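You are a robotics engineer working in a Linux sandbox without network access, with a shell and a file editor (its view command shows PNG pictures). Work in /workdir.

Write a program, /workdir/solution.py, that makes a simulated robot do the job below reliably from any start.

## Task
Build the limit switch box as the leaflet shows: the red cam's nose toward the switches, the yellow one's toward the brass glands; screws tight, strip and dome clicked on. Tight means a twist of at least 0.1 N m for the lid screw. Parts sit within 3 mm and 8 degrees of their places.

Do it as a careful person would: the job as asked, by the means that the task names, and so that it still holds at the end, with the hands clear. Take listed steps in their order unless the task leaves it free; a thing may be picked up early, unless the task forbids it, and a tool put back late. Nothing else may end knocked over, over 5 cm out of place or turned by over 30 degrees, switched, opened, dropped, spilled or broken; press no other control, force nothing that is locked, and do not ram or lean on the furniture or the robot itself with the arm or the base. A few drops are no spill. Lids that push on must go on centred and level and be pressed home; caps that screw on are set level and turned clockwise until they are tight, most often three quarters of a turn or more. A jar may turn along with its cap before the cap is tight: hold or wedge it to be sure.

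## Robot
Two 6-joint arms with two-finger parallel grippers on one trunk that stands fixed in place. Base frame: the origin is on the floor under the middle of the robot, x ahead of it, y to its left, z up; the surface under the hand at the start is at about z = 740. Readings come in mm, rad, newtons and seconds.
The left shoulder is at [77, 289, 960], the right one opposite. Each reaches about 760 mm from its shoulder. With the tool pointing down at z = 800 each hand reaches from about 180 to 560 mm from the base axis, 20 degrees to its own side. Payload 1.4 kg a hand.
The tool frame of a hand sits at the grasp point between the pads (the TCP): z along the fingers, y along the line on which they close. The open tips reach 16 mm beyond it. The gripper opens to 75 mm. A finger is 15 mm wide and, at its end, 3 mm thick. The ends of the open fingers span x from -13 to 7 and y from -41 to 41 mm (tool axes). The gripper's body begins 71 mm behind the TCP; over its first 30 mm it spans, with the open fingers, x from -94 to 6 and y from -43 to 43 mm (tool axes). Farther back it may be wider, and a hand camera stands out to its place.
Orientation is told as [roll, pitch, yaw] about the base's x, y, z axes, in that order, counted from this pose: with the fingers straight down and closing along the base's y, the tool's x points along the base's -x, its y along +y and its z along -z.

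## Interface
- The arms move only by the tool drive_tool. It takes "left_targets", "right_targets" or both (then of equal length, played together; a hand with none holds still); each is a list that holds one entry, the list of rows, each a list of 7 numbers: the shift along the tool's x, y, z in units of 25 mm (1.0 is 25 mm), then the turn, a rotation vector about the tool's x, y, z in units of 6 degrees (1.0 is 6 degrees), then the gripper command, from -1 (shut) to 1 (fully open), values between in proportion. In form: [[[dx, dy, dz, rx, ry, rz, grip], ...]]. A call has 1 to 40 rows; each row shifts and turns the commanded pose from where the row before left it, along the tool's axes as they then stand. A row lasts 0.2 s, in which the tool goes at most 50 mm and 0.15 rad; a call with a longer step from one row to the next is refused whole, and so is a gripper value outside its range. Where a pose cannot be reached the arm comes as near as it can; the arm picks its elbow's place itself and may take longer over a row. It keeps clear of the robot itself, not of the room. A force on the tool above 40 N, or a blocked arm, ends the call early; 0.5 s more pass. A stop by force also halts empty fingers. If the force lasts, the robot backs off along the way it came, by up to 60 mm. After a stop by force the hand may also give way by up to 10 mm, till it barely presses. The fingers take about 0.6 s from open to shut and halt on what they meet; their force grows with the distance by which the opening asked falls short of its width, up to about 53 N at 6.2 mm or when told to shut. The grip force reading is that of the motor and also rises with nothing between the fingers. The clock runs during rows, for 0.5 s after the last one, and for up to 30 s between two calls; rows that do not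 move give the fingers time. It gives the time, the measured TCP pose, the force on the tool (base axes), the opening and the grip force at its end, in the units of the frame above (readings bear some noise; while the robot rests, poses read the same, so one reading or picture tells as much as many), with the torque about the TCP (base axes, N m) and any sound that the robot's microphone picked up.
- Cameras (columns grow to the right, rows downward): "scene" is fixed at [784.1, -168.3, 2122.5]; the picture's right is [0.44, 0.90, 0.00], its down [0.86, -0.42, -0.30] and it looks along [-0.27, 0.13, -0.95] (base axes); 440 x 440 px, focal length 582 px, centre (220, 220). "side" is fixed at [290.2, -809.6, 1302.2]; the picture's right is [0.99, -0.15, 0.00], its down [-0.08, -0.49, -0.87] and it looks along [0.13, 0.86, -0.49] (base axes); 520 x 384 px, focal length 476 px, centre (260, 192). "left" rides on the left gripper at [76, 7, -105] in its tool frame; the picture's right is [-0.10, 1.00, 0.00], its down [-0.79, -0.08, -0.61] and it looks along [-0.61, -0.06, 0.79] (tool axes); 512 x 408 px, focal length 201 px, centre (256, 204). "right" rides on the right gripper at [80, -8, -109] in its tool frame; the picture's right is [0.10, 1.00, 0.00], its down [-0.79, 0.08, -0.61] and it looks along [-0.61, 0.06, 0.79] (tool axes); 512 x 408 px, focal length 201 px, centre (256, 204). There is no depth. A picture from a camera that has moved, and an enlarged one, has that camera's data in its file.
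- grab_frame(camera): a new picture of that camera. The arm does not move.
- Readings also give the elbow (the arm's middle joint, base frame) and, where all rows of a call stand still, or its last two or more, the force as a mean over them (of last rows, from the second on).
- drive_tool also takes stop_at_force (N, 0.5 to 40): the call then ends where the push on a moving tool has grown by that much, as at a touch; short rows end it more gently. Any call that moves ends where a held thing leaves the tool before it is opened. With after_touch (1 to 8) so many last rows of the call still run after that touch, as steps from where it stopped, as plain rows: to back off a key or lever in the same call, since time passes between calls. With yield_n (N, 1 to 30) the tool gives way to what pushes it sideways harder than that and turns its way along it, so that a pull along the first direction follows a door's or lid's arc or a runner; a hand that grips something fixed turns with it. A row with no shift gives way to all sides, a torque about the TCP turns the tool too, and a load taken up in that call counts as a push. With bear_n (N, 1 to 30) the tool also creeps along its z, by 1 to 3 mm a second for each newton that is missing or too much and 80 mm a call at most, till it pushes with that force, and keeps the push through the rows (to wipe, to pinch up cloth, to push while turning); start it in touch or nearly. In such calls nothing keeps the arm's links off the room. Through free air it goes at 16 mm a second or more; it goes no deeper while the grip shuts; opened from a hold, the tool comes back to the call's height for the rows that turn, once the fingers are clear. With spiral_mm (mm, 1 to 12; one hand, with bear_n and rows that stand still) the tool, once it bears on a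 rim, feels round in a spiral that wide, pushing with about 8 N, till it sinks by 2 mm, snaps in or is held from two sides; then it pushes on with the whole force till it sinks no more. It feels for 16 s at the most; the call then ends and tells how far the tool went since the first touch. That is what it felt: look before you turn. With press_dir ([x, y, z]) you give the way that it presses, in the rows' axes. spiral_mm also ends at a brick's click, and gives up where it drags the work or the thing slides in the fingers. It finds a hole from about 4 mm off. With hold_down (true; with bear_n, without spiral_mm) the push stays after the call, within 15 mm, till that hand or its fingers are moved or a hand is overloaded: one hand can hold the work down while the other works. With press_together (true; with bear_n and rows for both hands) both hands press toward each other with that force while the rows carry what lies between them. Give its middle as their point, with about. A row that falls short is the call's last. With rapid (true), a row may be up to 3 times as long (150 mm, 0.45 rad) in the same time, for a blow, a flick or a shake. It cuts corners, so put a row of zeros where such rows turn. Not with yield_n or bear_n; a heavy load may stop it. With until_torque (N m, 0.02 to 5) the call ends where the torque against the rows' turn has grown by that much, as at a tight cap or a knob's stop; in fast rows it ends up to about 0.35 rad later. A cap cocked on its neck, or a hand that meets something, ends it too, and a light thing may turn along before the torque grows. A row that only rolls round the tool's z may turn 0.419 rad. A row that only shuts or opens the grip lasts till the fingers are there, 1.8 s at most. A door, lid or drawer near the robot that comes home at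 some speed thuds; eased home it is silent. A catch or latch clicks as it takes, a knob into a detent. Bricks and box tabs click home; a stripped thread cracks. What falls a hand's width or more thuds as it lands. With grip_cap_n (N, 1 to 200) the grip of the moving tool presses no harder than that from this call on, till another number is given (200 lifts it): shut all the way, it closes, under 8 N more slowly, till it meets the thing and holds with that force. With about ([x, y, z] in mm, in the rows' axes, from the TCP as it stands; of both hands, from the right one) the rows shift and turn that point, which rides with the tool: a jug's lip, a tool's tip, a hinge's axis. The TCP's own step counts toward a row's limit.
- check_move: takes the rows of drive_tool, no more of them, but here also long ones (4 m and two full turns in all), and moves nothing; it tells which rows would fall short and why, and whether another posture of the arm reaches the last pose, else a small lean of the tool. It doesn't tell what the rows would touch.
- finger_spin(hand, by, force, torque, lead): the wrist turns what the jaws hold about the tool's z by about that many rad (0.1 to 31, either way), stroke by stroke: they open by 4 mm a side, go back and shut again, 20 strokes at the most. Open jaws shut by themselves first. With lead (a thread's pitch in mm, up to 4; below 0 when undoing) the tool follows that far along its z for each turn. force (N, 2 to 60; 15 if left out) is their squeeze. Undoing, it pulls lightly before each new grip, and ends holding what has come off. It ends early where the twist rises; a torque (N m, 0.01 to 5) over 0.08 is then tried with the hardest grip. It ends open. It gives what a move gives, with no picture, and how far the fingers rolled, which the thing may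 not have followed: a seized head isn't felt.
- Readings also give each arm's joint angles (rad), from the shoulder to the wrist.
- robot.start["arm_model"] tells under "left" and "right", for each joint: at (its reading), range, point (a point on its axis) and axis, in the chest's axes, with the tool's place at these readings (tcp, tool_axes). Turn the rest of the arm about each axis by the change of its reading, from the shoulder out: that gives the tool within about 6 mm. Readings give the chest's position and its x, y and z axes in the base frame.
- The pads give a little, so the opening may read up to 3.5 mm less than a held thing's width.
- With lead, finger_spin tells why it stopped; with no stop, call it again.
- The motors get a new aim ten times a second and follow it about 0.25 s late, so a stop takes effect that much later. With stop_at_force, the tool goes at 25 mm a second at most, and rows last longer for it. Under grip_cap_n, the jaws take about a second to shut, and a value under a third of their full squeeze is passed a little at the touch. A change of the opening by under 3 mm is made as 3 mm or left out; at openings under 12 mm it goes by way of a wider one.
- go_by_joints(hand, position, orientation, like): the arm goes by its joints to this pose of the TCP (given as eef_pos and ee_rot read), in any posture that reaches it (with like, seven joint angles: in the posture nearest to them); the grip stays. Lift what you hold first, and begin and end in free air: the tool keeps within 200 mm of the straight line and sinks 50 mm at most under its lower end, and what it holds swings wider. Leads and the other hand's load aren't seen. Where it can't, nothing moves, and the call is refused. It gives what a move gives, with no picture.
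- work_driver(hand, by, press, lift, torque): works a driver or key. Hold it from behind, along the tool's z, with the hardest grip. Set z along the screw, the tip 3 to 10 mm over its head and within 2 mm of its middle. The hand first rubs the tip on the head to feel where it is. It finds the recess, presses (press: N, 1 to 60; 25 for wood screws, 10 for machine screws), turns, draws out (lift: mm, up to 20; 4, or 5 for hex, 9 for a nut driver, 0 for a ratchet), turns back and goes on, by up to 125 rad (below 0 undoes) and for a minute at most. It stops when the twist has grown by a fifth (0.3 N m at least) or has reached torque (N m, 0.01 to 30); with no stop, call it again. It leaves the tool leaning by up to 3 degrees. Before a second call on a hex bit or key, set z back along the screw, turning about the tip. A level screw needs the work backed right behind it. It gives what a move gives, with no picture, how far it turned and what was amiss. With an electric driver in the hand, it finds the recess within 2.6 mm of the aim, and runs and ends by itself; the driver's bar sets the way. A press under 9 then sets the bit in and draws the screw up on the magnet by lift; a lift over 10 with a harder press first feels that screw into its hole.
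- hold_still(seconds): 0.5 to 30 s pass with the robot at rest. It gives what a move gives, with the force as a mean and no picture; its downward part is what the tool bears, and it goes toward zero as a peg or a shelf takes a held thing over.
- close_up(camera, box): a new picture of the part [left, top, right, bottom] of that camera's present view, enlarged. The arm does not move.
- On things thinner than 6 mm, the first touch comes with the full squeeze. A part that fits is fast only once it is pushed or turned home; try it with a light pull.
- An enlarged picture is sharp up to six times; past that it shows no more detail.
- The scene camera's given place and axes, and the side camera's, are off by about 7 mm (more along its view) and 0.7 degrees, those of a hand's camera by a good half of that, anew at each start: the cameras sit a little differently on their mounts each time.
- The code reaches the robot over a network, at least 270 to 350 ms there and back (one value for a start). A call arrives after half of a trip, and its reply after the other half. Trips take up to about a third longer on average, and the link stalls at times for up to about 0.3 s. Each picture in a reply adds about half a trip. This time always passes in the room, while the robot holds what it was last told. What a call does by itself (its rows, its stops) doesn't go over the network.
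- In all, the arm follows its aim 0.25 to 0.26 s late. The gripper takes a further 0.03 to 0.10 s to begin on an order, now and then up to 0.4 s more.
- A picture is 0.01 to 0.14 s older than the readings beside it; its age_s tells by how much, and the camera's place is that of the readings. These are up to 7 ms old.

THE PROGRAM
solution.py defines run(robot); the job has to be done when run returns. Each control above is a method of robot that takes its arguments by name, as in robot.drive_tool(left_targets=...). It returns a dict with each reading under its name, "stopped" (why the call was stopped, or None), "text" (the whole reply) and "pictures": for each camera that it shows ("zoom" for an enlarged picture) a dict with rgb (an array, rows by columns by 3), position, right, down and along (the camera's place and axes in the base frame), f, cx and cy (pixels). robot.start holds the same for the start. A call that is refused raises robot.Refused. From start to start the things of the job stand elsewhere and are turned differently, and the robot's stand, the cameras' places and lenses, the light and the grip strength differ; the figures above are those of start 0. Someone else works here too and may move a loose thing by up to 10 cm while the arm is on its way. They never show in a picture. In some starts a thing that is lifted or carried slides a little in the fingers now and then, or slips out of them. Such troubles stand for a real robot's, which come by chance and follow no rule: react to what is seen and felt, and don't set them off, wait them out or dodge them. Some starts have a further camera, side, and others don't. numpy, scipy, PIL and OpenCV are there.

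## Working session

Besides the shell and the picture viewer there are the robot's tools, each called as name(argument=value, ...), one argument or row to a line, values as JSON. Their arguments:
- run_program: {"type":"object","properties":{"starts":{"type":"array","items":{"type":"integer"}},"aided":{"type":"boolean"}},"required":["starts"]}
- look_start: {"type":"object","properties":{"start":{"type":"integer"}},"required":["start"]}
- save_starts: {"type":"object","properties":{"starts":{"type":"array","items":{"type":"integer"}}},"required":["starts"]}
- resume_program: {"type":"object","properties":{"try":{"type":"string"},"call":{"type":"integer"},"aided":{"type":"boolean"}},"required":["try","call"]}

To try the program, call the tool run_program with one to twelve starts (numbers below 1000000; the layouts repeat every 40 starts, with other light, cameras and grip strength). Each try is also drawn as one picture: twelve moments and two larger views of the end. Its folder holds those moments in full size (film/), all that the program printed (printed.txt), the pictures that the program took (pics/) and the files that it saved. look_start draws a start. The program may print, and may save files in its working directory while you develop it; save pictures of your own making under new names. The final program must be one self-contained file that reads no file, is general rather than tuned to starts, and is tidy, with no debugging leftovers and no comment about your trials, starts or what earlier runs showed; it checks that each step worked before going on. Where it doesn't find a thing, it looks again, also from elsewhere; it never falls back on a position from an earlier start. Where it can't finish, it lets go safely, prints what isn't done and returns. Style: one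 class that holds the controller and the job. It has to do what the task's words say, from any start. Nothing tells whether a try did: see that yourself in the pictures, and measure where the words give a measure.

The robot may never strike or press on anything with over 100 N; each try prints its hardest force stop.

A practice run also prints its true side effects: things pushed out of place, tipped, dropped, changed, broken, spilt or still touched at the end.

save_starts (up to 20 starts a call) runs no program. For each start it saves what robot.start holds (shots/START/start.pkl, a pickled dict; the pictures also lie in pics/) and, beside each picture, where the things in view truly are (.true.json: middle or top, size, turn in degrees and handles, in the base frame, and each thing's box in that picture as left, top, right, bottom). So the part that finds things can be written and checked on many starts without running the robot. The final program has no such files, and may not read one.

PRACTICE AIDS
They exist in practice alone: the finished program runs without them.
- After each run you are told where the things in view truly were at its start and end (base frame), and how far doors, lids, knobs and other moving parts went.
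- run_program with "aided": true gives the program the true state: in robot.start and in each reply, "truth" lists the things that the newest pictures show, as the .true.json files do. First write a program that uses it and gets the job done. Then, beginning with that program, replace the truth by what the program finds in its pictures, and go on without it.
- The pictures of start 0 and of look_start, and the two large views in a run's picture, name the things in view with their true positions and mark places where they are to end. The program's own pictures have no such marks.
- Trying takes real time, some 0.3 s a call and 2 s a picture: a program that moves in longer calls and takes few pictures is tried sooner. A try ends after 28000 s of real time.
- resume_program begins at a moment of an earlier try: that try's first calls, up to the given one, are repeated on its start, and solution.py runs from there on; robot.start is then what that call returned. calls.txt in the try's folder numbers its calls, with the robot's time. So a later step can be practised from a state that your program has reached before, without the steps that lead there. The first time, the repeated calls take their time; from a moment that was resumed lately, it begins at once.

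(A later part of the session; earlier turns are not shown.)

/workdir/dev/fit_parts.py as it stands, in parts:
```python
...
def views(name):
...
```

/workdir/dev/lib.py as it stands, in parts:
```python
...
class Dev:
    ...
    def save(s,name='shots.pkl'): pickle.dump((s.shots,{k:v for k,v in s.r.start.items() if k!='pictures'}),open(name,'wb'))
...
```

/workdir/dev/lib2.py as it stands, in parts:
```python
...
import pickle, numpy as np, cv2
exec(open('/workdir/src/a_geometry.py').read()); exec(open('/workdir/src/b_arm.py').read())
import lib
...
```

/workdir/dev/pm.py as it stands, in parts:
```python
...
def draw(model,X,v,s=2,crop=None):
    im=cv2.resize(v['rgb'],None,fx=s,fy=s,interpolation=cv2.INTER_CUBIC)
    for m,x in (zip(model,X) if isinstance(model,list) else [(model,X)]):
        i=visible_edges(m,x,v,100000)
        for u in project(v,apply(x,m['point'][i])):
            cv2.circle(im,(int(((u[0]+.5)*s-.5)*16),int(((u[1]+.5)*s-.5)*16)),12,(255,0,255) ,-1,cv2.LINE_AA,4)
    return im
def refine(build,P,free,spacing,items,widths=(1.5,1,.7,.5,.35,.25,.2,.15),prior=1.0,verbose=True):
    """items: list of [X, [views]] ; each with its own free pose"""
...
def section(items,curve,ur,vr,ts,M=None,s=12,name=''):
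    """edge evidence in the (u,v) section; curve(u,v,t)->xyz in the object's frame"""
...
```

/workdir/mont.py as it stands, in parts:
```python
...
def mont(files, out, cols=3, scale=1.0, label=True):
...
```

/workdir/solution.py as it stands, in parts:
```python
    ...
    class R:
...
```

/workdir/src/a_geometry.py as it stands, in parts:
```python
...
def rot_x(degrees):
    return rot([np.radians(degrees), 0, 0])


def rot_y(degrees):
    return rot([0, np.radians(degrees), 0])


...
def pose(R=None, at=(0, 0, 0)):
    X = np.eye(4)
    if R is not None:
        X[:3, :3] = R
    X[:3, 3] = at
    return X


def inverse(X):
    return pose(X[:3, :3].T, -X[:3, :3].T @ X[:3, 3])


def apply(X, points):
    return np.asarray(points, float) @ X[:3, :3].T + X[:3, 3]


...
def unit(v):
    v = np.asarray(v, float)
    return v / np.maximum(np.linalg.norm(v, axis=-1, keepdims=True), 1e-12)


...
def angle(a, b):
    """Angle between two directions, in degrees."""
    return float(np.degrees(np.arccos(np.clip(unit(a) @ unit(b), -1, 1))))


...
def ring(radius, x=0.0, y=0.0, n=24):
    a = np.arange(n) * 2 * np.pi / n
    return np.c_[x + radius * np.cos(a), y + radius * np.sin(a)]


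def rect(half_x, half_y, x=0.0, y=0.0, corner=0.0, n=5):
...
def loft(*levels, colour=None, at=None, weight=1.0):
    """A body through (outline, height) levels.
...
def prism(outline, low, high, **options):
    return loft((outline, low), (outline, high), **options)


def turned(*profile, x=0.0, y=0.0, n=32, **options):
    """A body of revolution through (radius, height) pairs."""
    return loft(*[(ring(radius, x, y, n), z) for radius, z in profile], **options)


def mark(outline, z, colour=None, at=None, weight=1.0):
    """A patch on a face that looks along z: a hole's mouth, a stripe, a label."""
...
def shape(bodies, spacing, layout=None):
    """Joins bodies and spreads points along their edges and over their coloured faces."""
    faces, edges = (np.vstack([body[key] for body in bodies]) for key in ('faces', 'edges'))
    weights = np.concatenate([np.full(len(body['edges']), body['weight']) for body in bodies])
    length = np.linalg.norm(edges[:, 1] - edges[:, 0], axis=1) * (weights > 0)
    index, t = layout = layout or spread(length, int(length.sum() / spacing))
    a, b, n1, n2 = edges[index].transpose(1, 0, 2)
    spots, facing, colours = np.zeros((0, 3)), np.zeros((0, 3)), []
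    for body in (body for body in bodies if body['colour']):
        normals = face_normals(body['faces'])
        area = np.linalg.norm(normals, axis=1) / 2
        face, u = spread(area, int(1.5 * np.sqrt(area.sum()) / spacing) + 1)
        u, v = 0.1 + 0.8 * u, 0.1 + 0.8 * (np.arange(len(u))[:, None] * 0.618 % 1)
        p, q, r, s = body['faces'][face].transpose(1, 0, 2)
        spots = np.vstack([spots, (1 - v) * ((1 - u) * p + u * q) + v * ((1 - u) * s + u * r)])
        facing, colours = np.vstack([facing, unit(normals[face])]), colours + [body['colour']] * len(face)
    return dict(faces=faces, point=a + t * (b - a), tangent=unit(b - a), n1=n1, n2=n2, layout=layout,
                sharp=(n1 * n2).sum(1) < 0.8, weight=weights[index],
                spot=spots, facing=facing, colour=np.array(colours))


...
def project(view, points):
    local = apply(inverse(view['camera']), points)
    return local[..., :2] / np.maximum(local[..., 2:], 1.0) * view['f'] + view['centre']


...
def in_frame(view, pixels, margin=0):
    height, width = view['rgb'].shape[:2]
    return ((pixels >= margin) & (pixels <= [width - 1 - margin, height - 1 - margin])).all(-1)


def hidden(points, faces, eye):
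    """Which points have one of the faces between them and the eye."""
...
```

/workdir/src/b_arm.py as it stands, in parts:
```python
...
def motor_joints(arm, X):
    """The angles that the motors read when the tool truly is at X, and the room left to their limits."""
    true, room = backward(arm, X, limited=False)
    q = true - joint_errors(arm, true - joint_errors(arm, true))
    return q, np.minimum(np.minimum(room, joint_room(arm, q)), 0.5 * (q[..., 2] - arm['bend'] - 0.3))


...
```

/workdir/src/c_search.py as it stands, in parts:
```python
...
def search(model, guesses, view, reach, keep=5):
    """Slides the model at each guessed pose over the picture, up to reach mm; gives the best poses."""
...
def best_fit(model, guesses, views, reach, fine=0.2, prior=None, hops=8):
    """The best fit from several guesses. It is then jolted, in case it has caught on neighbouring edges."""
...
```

View /tmp/a.png

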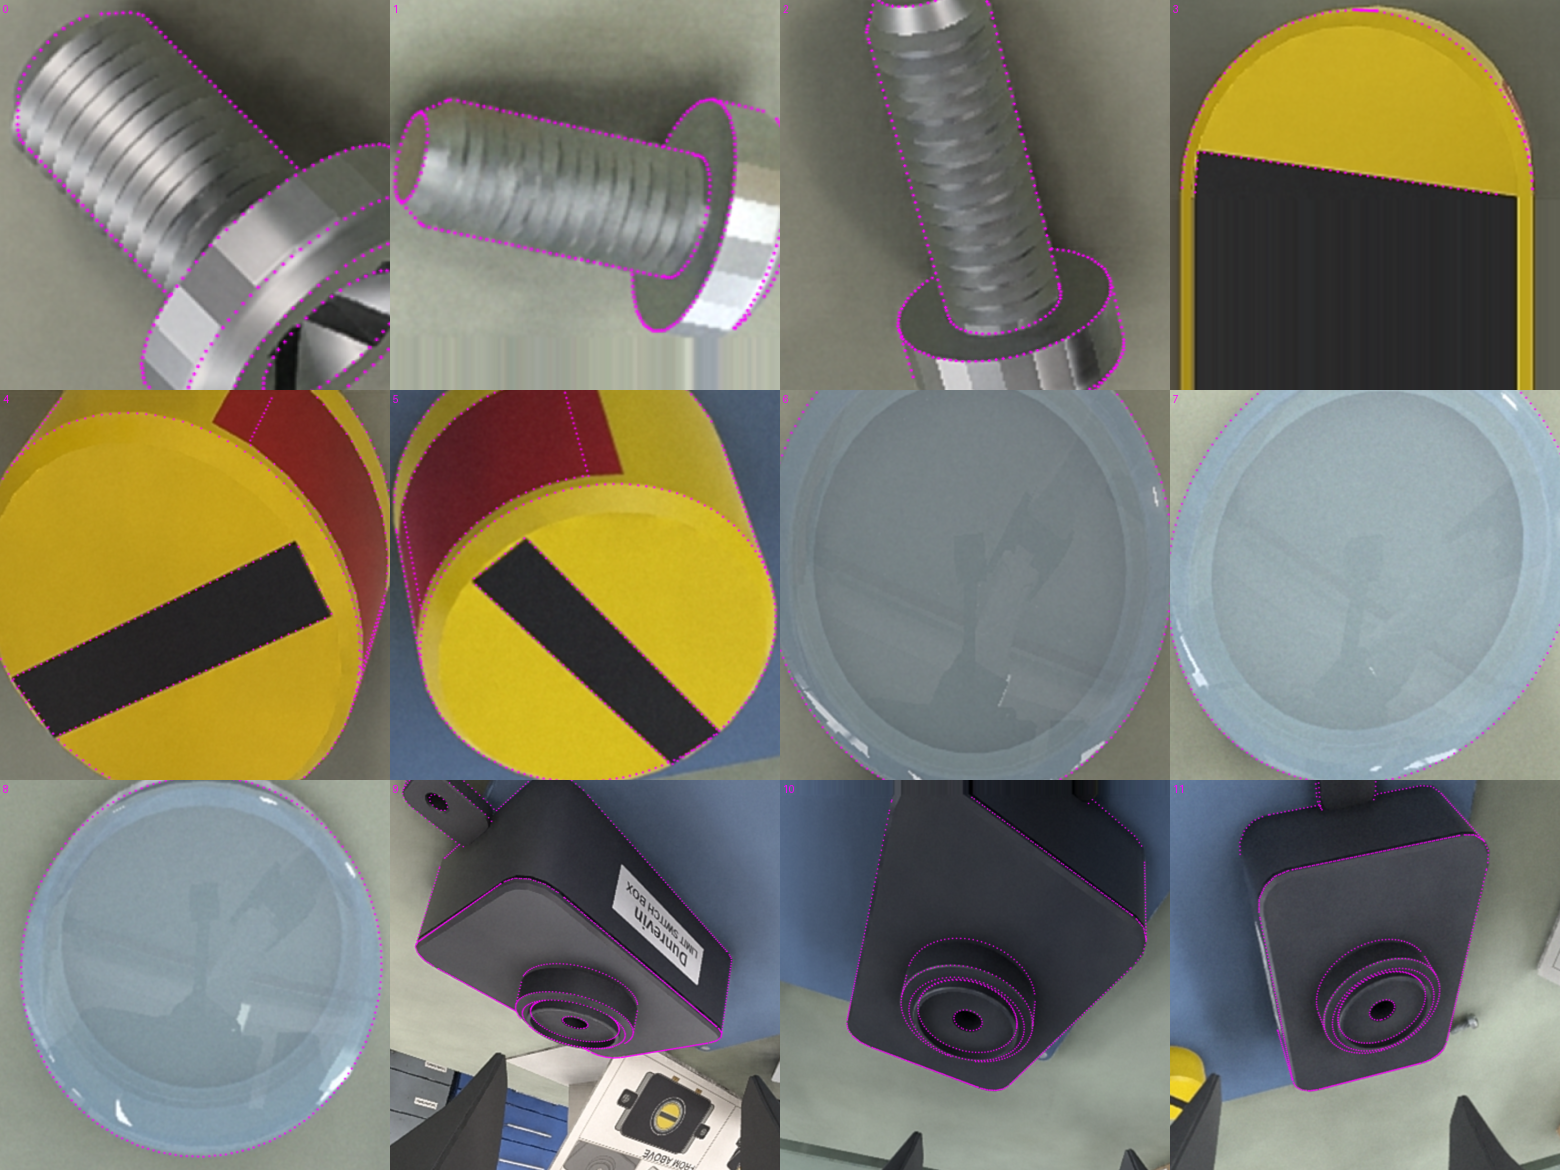

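```bash
cd /workdir/dev; export OMP_NUM_THREADS=1 OPENBLAS_NUM_THREADS=1; cat > /tmp/r.py <<'EOF'
import sys; sys.path[:0]=['/workdir/dev']
from fit_parts import *
def items(name):
    V=views(name); return [[X,[V[i]]] for i,X in pickle.load(open(f'/workdir/dev/X_{name}.pkl','rb'))]
L=items('switch box lid')
def polar(items,ur,vr,name,s=20):
    ims=[section(items,lambda u,v,t:(u*np.cos(t),u*np.sin(t),v),ur,vr,a+np.linspace(0,.9,8),s=s,name=name).astype(float) for a in np.arange(6)*1.047]
    return np.clip((np.mean(ims,0)-20)*1.5,0,255).astype(np.uint8)
a=polar(L,(2,34),(36,62),'boss')
b=section(L,lambda u,v,t:(t,u,v),(30,54),(24,50),np.linspace(-45,45,14),s=20,name='side')
V=views('clear dome'); ims=[V[i]['rgb'] for i in(4,5,12,19)]
c=np.vstack([np.hstack(ims[:2]),np.hstack(ims[2:])])
p=[i for i in L if i[1][0]['run']=='008_start22'][2]; v=p[1][0]; u=project(v,apply(p[0],[0,0,50]))
d=cv2.resize(cv2.getRectSubPix((255*(v['rgb']/255.)**.5).astype(np.uint8),(170,140),tuple(map(float,u))),None,fx=3.7,fy=3.7,interpolation=cv2.INTER_CUBIC)
mont([a,b,d,cv2.resize(c,None,fx=.625,fy=.625,interpolation=cv2.INTER_AREA)],'/tmp/a.png',2,1)
EOF
time python3 /tmp/r.py
```

```text
real	0m25.821s
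user	0m25.446s
sys	0m0.360s
```

View /tmp/a.png

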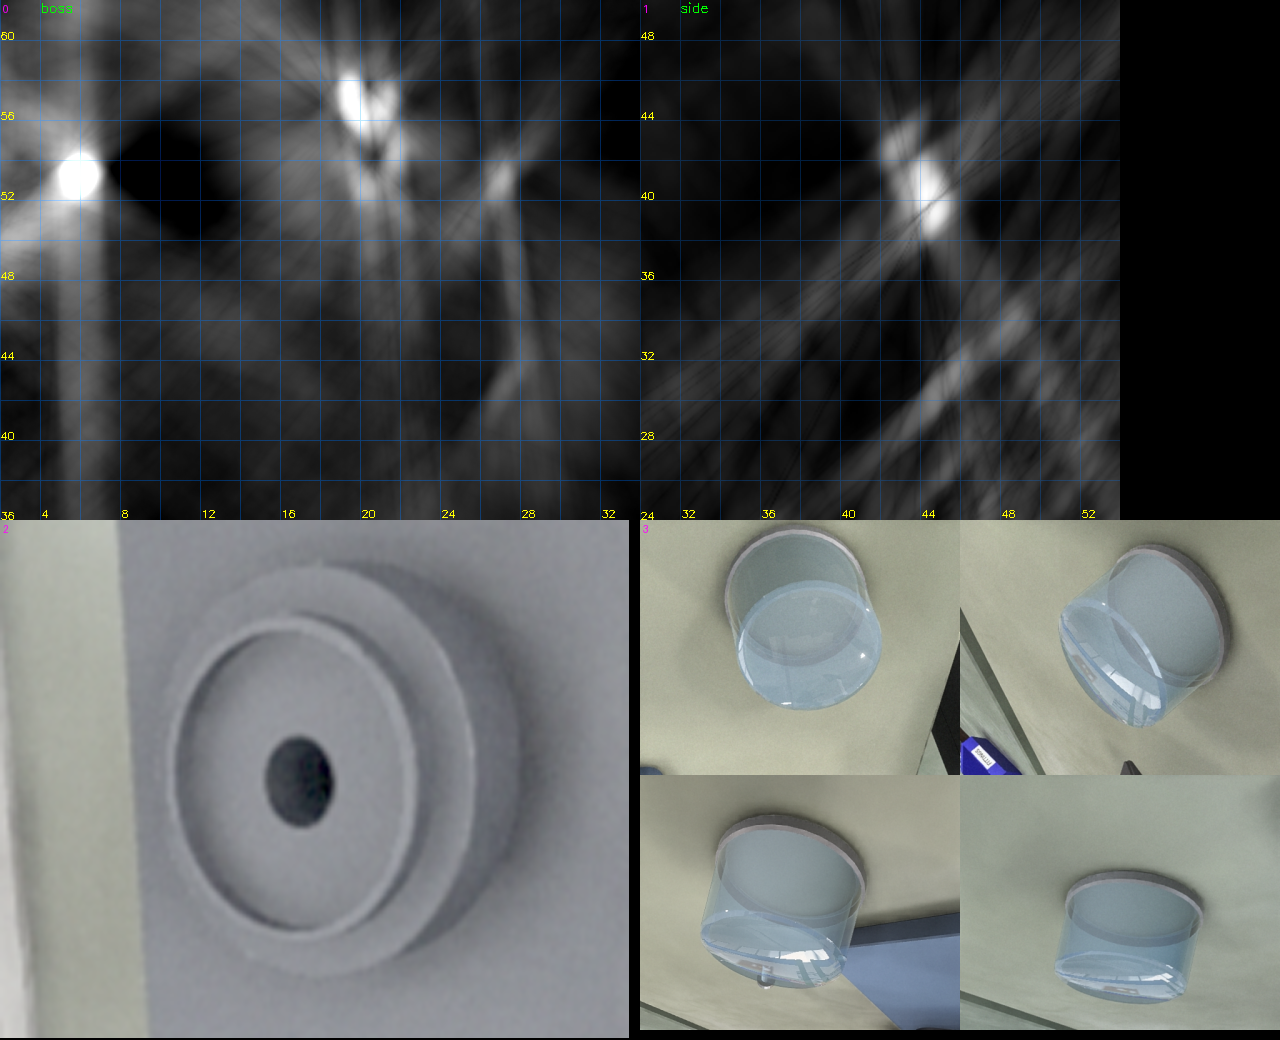

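```bash
cd /workdir; export OMP_NUM_THREADS=1 OPENBLAS_NUM_THREADS=1
cat > src/d_models.py <<'EOF'


# ---------------------------------------------------------------- what things look like
# Each thing stands upright on z = 0 in its own frame. The base's frame has the shaft on its z axis,
# the pins toward -x and the glands toward -y.

BOTH = (-1, 1)


def base_bodies():
    body = lambda z: (rect(62.1, 44.1, corner=12.3), z)
    lip = lambda z: (rect(57.5, 39.4, corner=8.4), z)
    hollow = lambda z: (rect(55, 36.9, corner=5.6), z)
    bodies = [prism(rect(70, 40, corner=5), 0.5, 3.5, weight=0.5),
              loft(body(31), body(47.6), lip(47.6), lip(51.3), (rect(55.3, 37.2, corner=7), 52.6),
                   hollow(52.6), hollow(35.7), colour='grey'),
              prism(rect(9.5, 15.8, -33), 35.7, 39), turned((9, 35.7), (9, 39.5), colour='brass'),
              loft((rect(4, 4), 39.5), (rect(4, 4), 109.2), (rect(2.83, 2.83), 113)),
              loft((rect(10.4, 28.3, 35), 35.7), (rect(10.4, 28.3, 35), 43.3), (rect(9, 26.3, 35), 43.3),
                   (rect(7.5, 24.5, 35), 42), (rect(7.5, 24.5, 35), 39))]
    for s in BOTH:
        bodies += [prism(rect(12.75, 11, s * 74.75, corner=5), 36, 47.06), mark(ring(2.86, s * 78), 47.06),
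                   turned((1.44, 39), (1.44, 68.5), (0.64, 70), x=-35, y=s * 9.5, n=12),
                   prism(ring(6.5, n=6)[:, ::-1][::-1], 44.1, 49.1, colour='brass', at=pose(rot_x(90), [s * 24, 0, 38.5]))]
    return bodies


def switch_bodies():
    return [prism(rect(8, 14, 2), 0.6, 9.4, colour='blue'),
            turned((2.24, 2.5), (2.24, 7.5), x=15.15, y=9, n=16, colour='grey'),
            prism(rect(1, 2, 11, -2), 3.2, 6.8, colour='red'),
            prism(np.array([(10, -12), (10.5, -12), (14.3, 7.2), (13.8, 7.2)]), 2.5, 7.5),
            *[prism(rect(2.5, 2.36, -8.5, y), 4.8, 5.2, colour='brass') for y in (-9, 0, 9)],
            *[mark(ring(1.85, 0, s * 9.5, 16), 5, at=pose(rot_x(turn), [0, 0, 5])) for s in BOTH for turn in (0, 180)]]


def spacer_bodies():
    return [prism(rect(6, 14), 0.6, 5.4, colour='white'),
            *[mark(ring(1.85, 0, s * 9.5, 16), 2.3, at=pose(rot_x(turn), [0, 0, 3])) for s in BOTH for turn in (0, 180)]]


def cam_bodies(colour):
    nose = np.array([(8, -7.6), (16.05, -4.03), (17.2, -0.1), (17.2, 0.1), (16.05, 4.03), (8, 7.6)])
    return [turned((11.5, 0.45), (11.5, 15.55), colour=colour), prism(nose, 0.55, 15.45, colour=colour),
            *[mark(rect(4.25, 4.25), 7.75, at=pose(rot_x(turn), [0, 0, 8])) for turn in (0, 180)]]


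def strip_bodies():
    places = 8 * (np.arange(6) - 2.5)
    return [prism(rect(7, 24), 0.8, 14.9, colour='green'),
            *[mark(ring(2.37, 0, y, 16), 16.2, 'grey') for y in places],
            *[mark(rect(2.83, 2, -7.8, y), 7, 'black', at=pose(rot_y(90))) for y in places]]


def lid_bodies():
    bodies = [prism(rect(62.2, 44.2, corner=12.6), 0, 40.5, colour='black'),
              turned((28, 43), (27, 53), n=48), turned((21.8, 53), (21.8, 56), (21, 57), (20, 57), (20, 53.1), n=48),
              mark(ring(6), 53.1), mark(rect(28.3, 10, 0, 21), 44.5, 'white', at=pose(rot_x(90)), weight=2.0)]
    for s in BOTH:
        bodies += [prism(rect(13.8, 11, s * 73.8, corner=5.2), 0.3, 5.15), mark(ring(3, s * 78), 5.15, weight=2.0)]
    return bodies


def screw_bodies():
    return [turned((2.05, 0), (2.9, 1.4), (2.9, 14.9), (5.5, 14.9), (5.5, 17.9), (4.66, 18.7), (4.25, 19),
                   n=24, colour='grey'), mark(ring(2.9, n=16), 19)]


def drum_bodies():
    arc = ring(1, n=48)[np.arange(-6, 7)]
    return [turned((19, 0.3), (19, 22), n=48, colour='yellow'), mark(rect(17, 3.45), 24.1, 'black', weight=2.0),
            *[prism(s * np.r_[19.15 * arc, 18 * arc[::-1]], 4.8, 20.6, colour='red') for s in BOTH]]


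def dome_bodies():
    return [dict(turned((24.2, 3), (24.2, 28.6), n=48, colour='glass'), clear=True),
            turned((24.5, 0), (24.5, 3), (22.2, 3), (22.2, 0.1), n=48) | dict(clear=True),
            mark(ring(24.2, n=48), 28.6), mark(ring(22.2, n=48), 0.1)]


def finger_bodies(opening):
    """The two fingers in the tool's frame."""
    levels = [(-72, 5.1, 4.8, 21.9, -43.3), (-33.4, 5.9, 1.8, 7.4, -10.2), (-7.6, 6.5, 0, 2.4, 15), (-6.6, 5.5, 0, 2, 16)]
    return [loft(*[(rect((front - back) / 2, (outer - inner) / 2, (front + back) / 2, s * (opening + outer + inner) / 2), z)
                   for back, front, inner, outer, z in levels]) for s in BOTH]
EOF
python3 - <<'EOF'
s=open('/workdir/src/a_geometry.py').read()
s=s.replace("""    faces, edges = (np.vstack([body[key] for body in bodies]) for key in ('faces', 'edges'))
""","""    faces = np.vstack([body['faces'][:0 if body.get('clear') else None] for body in bodies])
    edges = np.vstack([body['edges'] for body in bodies])
""")
open('/workdir/src/a_geometry.py','w').write(s)
EOF
cat >> src/c_search.py <<'EOF'


def visible_spots(model, X, view):
    """Indices of the model's coloured spots that the view shows."""
    eye = apply(inverse(X), view['camera'][:3, 3])
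    index = np.flatnonzero((unit(eye - model['spot']) * model['facing']).sum(1) > 0.2)
    index = index[in_frame(view, project(view, apply(X, model['spot'][index])))]
    faces = np.vstack([model['faces'], apply(inverse(X), view['blockers'])])
    return index[~hidden(model['spot'][index], faces, eye)]
EOF
cd dev; cat > /tmp/r.py <<'EOF'
import sys; sys.path[:0]=['/workdir/dev']
from fit_parts import *
import collections
K={'micro switch':(switch_bodies(),.5),'switch spacer':(spacer_bodies(),.5),'cam':(cam_bodies('red'),.6),'terminal strip':(strip_bodies(),.6),'lid screw':(screw_bodies(),.35),'beacon drum':(drum_bodies(),.8),'clear dome':(dome_bodies(),.8),'switch box lid':(lid_bodies(),1.5)}
ims=[]
for name,(b,sp) in K.items():
    M=shape(b,sp); V=views(name); C=collections.defaultdict(list); sc=[]
    for k,(i,X) in enumerate(pickle.load(open(f'/workdir/dev/X_{name}.pkl','rb'))):
        v=V[i]; X,s,H=best_fit(M,[X],[v],3*sp/.6,.2); sc.append(s); ix=visible_spots(M,X,v); u=project(v,apply(X,M['spot'][ix])).round().astype(int)
        px=v['image'][u[:,1],u[:,0]]; f=np.c_[px[:,0]-px[:,1],px[:,2]-px[:,1],px.mean(1)-np.median(v['image'].mean(2))]
        for c,x in zip(M['colour'][ix],f): C[c if v['name']!='yellow cam' else 'yellow'].append(x)
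        if name=='clear dome' and k%3==0: ims.append(draw(M,X,v,1))
    print(name,len(M['point']),len(M['spot']),np.percentile(sc,[10,50,90]))
    for c,x in C.items(): print('    ',c,len(x),*np.percentile(x,[10,50,90],axis=0).T)
mont(ims[:6],'/tmp/a.png',3,.8)
EOF
python3 /tmp/r.py | sed 's/  */ /g'
```

```text
micro switch 1250 247 [0.84 0.89 0.91]
 blue 850 [-0.39 -0.28 -0.17] [0.35 0.48 0.57] [-0.75 -0.02 0.14]
 grey 181 [-0.05 0. 0.03] [-0.04 0. 0.07] [-0.3 0.44 0.6 ]
 red 29 [0.56 0.76 1.02] [-0.04 0.01 0.09] [-0.77 -0.42 -0.24]
 brass 337 [0.09 0.14 0.21] [-0.68 -0.47 -0.33] [-0.4 -0.01 0.2 ]
switch spacer 450 98 [0.84 0.93 0.96]
 white 816 [-0.03 -0.01 0.01] [-0.04 -0.01 0.02] [-0.2 0.39 0.59]
cam 1445 182 [0.71 0.77 0.81]
 red 549 [0.64 0.95 1.13] [-0.11 -0.04 0.04] [-0.99 -0.52 -0.08]
 yellow 700 [0.07 0.12 0.15] [-1.4 -1.17 -0.77] [-0.53 -0.2 0.15]
terminal strip 848 278 [0.89 0.93 0.96]
 green 654 [-0.89 -0.66 -0.33] [-0.54 -0.46 -0.24] [-1. -0.48 -0.06]
 grey 1043 [-0.1 -0.02 0.01] [-0.06 -0.01 0.02] [-0.04 0.11 0.48]
lid screw 2085 102 [0.67 0.7 0.75]
 grey 486 [-0.06 -0.03 0. ] [-0.12 -0.04 0.02] [-0.55 -0.26 0.22]
beacon drum 3032 290 [0.76 0.83 0.9 ]
 yellow 548 [0.08 0.13 0.18] [-1.45 -1.2 -0.59] [-0.39 -0.01 0.22]
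 black 405 [-0.02 0.02 0.05] [0. 0.02 0.06] [-0.9 -0.72 -0.22]
 red 237 [0.58 0.9 1.07] [-0.17 -0.12 0.15] [-0.83 -0.67 -0.41]
clear dome 3505 164 [0.31 0.37 0.4 ]
 glass 250 [-0.14 -0.1 -0.07] [0.02 0.04 0.09] [-0.07 0. 0.09]
switch box lid 2883 230 [0.55 0.59 0.63]
 black 1703 [-0.06 -0.02 0.02] [0.02 0.06 0.11] [-0.78 -0.44 -0.12]
 white 34 [-0.04 -0.03 -0.02] [0.04 0.04 0.05] [0.01 0.41 0.49]
```

View /tmp/a.png

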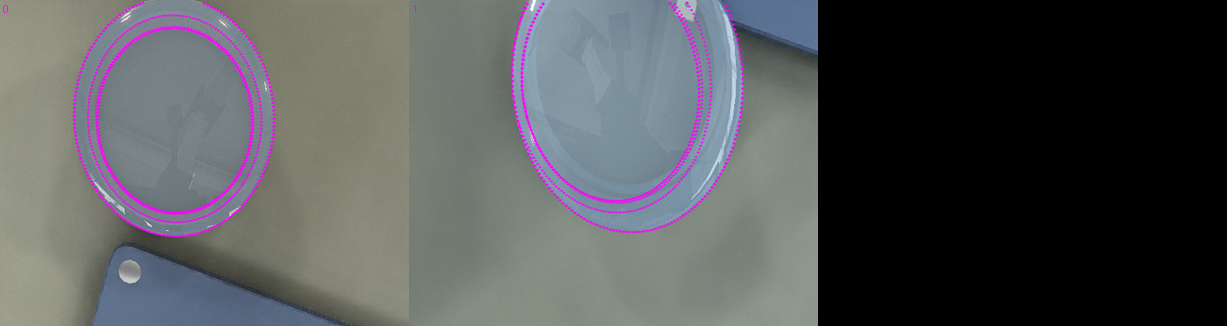

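```bash
cd /workdir/dev; export OMP_NUM_THREADS=1 OPENBLAS_NUM_THREADS=1; cat > /tmp/r.py <<'EOF'
import sys; sys.path[:0]=['/workdir/dev']
from fit_parts import *
def build(P):
    globals().update(P)
    return [turned((r,fz),(r,z1),(r2,z2),n=48)|dict(clear=True),turned((fr,0),(fr,fz),n=48),mark(ring(ri,n=48),zi)]
P=dict(fr=24.5,fz=3,r=24,z1=28,r2=23,z2=30,ri=22,zi=3)
V=[v for v in views('clear dome') if v['cal']]; M=shape(build(P),.8); items=[]
for v in V:
    t=v['t']; Rs=[np.eye(3)] if t['tilt']<3 else [rot(np.radians(t['tilt'])*np.array([np.cos(a),np.sin(a),0])) for a in np.arange(12)*np.pi/6]
    G=search(M,[pose(R,t['centre']-R@[0,0,15]) for R in Rs],v,30,4)
    X,s,H=best_fit(M,G,[v],3,.3,(G[0],np.diag([.05]*3+[300]*3)))
    el=90-angle(v['camera'][:3,3]-X[:3,3],UP); print(v['run'],t['tilt'],round(el),round(s,2),apply(X,[0,0,15])-t['centre'],round(angle(X[:3,2],UP),1))
    if el<70: items.append([X,[v]])
P=refine(build,P,[k for k in P if k!='fr'],.8,items,widths=(.7,.5,.35,.25,.2),prior=20); M=shape(build(P),.8)
ims=[section(items,lambda u,v,t:(u*np.cos(t),u*np.sin(t),v),(14,30),(-3,34),a+np.linspace(0,.9,8),s=20).astype(float) for a in np.arange(6)*1.047]
out=[]
for X,(v,) in items[::4][:4]:
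    im=draw(M,X,v,2); c=project(v,apply(X,[0,0,15]))*2; out.append(cv2.resize(cv2.getRectSubPix(im,(700,700),tuple(map(float,c))),(370,370),interpolation=cv2.INTER_AREA))
from PIL import Image
Image.fromarray(np.hstack([np.clip((np.mean(ims,0)-20)*1.5,0,255).astype(np.uint8),np.vstack([np.hstack(out[:2]),np.hstack(out[2:])])])).save('/tmp/a.png')
EOF
python3 /tmp/r.py | sed 's/  */ /g'
```

```text
008_start29 0 89 0.36 [-13.56 5.14 1.85] 8.4
008_start29 0 60 0.39 [-12.85 3.79 1.87] 2.1
008_start29 0 54 0.41 [-12.47 2.78 0.22] 3.1
008_start29 0 61 0.38 [-11.46 5.25 2.68] 4.7
008_start29 0 54 0.45 [-12.28 2.16 2.07] 4.7
008_start29 0 36 0.39 [-12.05 4.72 0.38] 4.3
008_start29 0 33 0.42 [-12.3 1.01 -0.57] 1.7
008_start5 0 89 0.36 [-18.53 0.44 1.31] 8.2
008_start5 0 62 0.4 [-19.91 -0.59 1.13] 3.5
008_start5 0 49 0.43 [-18.27 0.62 -1.01] 3.4
008_start5 0 59 0.43 [-16.65 2.24 1.56] 4.9
008_start5 0 54 0.46 [-17.07 -0.17 -0.01] 4.6
008_start5 0 32 0.37 [-16.22 -5.66 -2.41] 3.4
008_start5 0 33 0.25 [-3.38 8.59 11.44] 6.2
008_start22 0 81 0.38 [-13.45 -8.52 1.06] 0.7
008_start22 0 56 0.39 [-13.57 -7.17 -0.25] 4.1
008_start22 0 49 0.39 [-13.89 -8.47 -2.32] 3.6
008_start22 0 57 0.42 [-11.83 -7.94 -0.79] 5.2
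008_start22 0 57 0.41 [-13.31 -10.31 -0.98] 3.8
008_start22 0 27 0.42 [-14.54 -7.52 -1.28] 3.6
008_start22 0 41 0.34 [-11.93 -7.07 -6.91] 3.7Traceback (most recent call last):
  File "/tmp/r.py", line 14, in <module>
    P=refine(build,P,[k for k in P if k!='fr'],.8,items,widths=(.7,.5,.35,.25,.2),prior=20); M=shape(build(P),.8)
  File "/workdir/dev/pm.py", line 36, in refine
    A+=H[6:,6:]-H[6:,:6]@Hi@H[:6,6:]; b+=g[6:]-H[6:,:6]@Hi@g[:6]; back.append((Hi,H[:6,6:],g[:6]))
                                      ^^^^^^^^^^^^^^^^^^^^^^^^^^
numpy._core._exceptions._UFuncOutputCastingError: Cannot cast ufunc 'add' output from dtype('float64') to dtype('int64') with casting rule 'same_kind'
```

View /tmp/a.png

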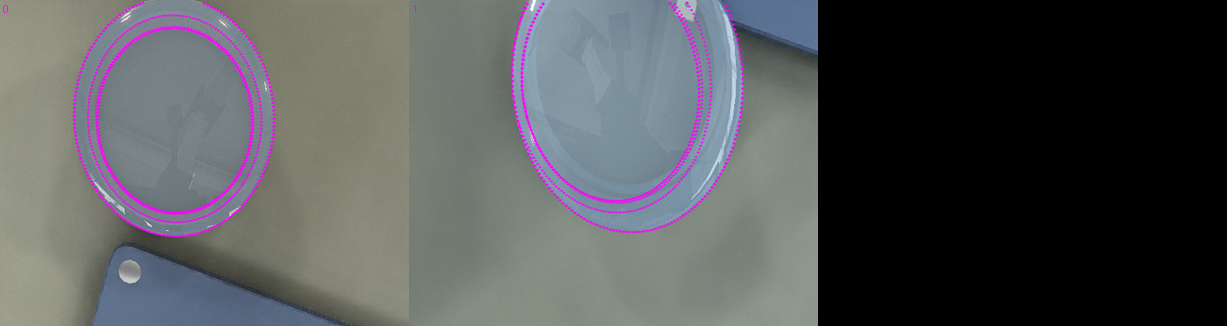

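```bash
cd /workdir/dev; export OMP_NUM_THREADS=1 OPENBLAS_NUM_THREADS=1; sed -i 's/prior=20)/prior=20.)/; s/np.diag(\[.05\]\*3+\[300\]\*3)/np.diag([.02]*3+[1e6]*3)/; s/items.append(\[X,\[v\]\])/items.append([X,[v],(X,np.diag([.02]*3+[1e6]*3))])/; s/for X,(v,) in items/for X,(v,),_ in items/; s/; print(v\[.run.\].*//; s/if el<70/if el<70 and s>.3/' /tmp/r.py; python3 /tmp/r.py | sed 's/  */ /g'
```

```text
{'fr': 24.5, 'fz': 2.47, 'r': 24.44, 'z1': 26.88, 'r2': 23.47, 'z2': 29.14, 'ri': 22.0, 'zi': 3.0}
```

View /tmp/a.png

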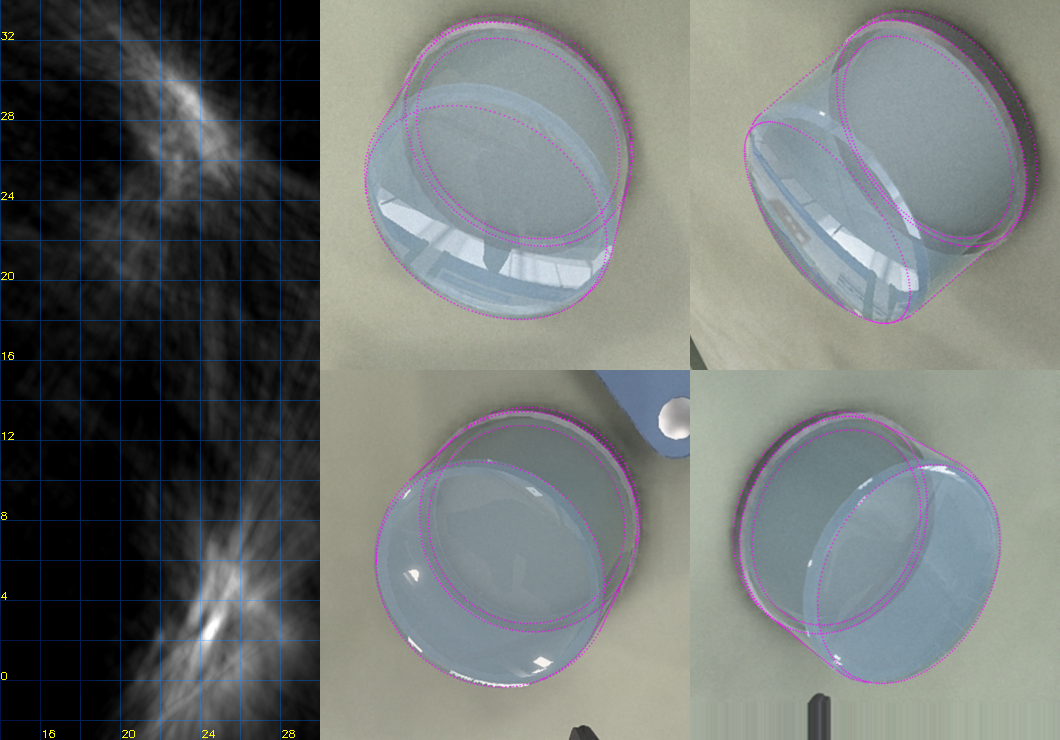

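```bash
cd /workdir/dev; export OMP_NUM_THREADS=1 OPENBLAS_NUM_THREADS=1; cat > fit_dome.py <<'EOF'
from fit_parts import *
def build(P):
    globals().update(P)
    return [turned((r,fz),(r,z1),(r2,z2),(r3,z3),(r3-4,z3+.5),n=48)|dict(clear=True),turned((fr,0),(fr,fz),n=48)|dict(clear=True),mark(ring(r1,n=48),zm)]
V=[v for v in views('clear dome') if v['cal']]; best=None
for r_,z_ in((23.5,24.),(23,22.),(23.5,26.)):
    P=dict(fr=24.5,fz=3.,r=r_,z1=z_,r2=r_-1.2,z2=(z_+30)/2+.7,r3=19.,z3=29.5,r1=r_,zm=z_); items=None
    for rep in range(3):
        M=shape(build(P),.8); items=[]; sc=[]
        for v in V:
            G=search(M,[pose(None,v['t']['centre']-15*UP)],v,30,4)
            pr=(G[0],np.diag([.01]*3+[1e6]*3)); X,s,H=best_fit(M,G,[v],3,.25,pr); sc.append(s)
            if s>.3: items.append([X,[v],pr])
        P=refine(build,P,[k for k in P if k!='fr'],.8,items,widths=(1,.7,.5,.35,.25),prior=10.,verbose=rep==2)
    print(np.mean(sc))
    if best is None or np.mean(sc)>best[0]: best=(np.mean(sc),P,items)
_,P,items=best; M=shape(build(P),.8)
for X,(v,),_ in items: print(v['run'][-2:],(apply(X,[0,0,15])-v['t']['centre']).round(1),end='')
ims=[section(items,lambda u,v,t:(u*np.cos(t),u*np.sin(t),v),(14,30),(-3,34),a+np.linspace(0,.9,8),s=20).astype(float) for a in np.arange(6)*1.047]
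out=[]
for X,(v,),_ in items[1::4][:4]:
    im=draw(M,X,v,2); c=project(v,apply(X,[0,0,15]))*2; out.append(cv2.resize(cv2.getRectSubPix(im,(600,600),tuple(map(float,c))),(370,370),interpolation=cv2.INTER_AREA))
from PIL import Image
Image.fromarray(np.hstack([np.clip((np.mean(ims,0)-20)*1.5,0,255).astype(np.uint8),np.vstack([np.hstack(out[:2]),np.hstack(out[2:])])])).save('/tmp/a.png')
EOF
python3 fit_dome.py | sed 's/  */ /g'
```

```text
{'fr': 24.5, 'fz': 2.47, 'r': 24.48, 'z1': 24.23, 'r2': 24.37, 'z2': 27.16, 'r3': 18.64, 'z3': 29.05, 'r1': 24.38, 'zm': 27.08}
0.4285926187878597
{'fr': 24.5, 'fz': 2.36, 'r': 24.45, 'z1': 22.7, 'r2': 24.21, 'z2': 26.5, 'r3': 22.93, 'z3': 28.55, 'r1': 24.27, 'zm': 26.33}
0.37505218593769996
{'fr': 24.5, 'fz': 2.45, 'r': 24.48, 'z1': 24.55, 'r2': 24.32, 'z2': 27.22, 'r3': 19.37, 'z3': 31.1, 'r1': 24.34, 'zm': 27.11}
0.4251298773589153
29 [-12.9 5.3 -0.8]29 [-11.5 3.7 0.9]29 [-12.5 2.5 0.9]29 [-14.9 4.5 -0.5]29 [-13.2 5. 0.5]29 [-10.9 3.6 1.5]29 [-10. 3.6 -0.7]t5 [-18.3 0.4 -1.4]t5 [-18.7 -0.3 -4. ]t5 [-18.3 0.1 -0.5]t5 [-20.8 1.8 -1.8]t5 [-17.1 3. -1.6]t5 [-17.7 -1.9 0.3]22 [-13. -8.5 -2. ]22 [-11.1 -7.1 -1.6]22 [-14. -9.2 -2. ]22 [-15.9 -8.9 -3.7]22 [-12.8 -7.9 -1.9]22 [-10.7 -11.2 -3.3]22 [-12.2 -7.7 -2.9]
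```

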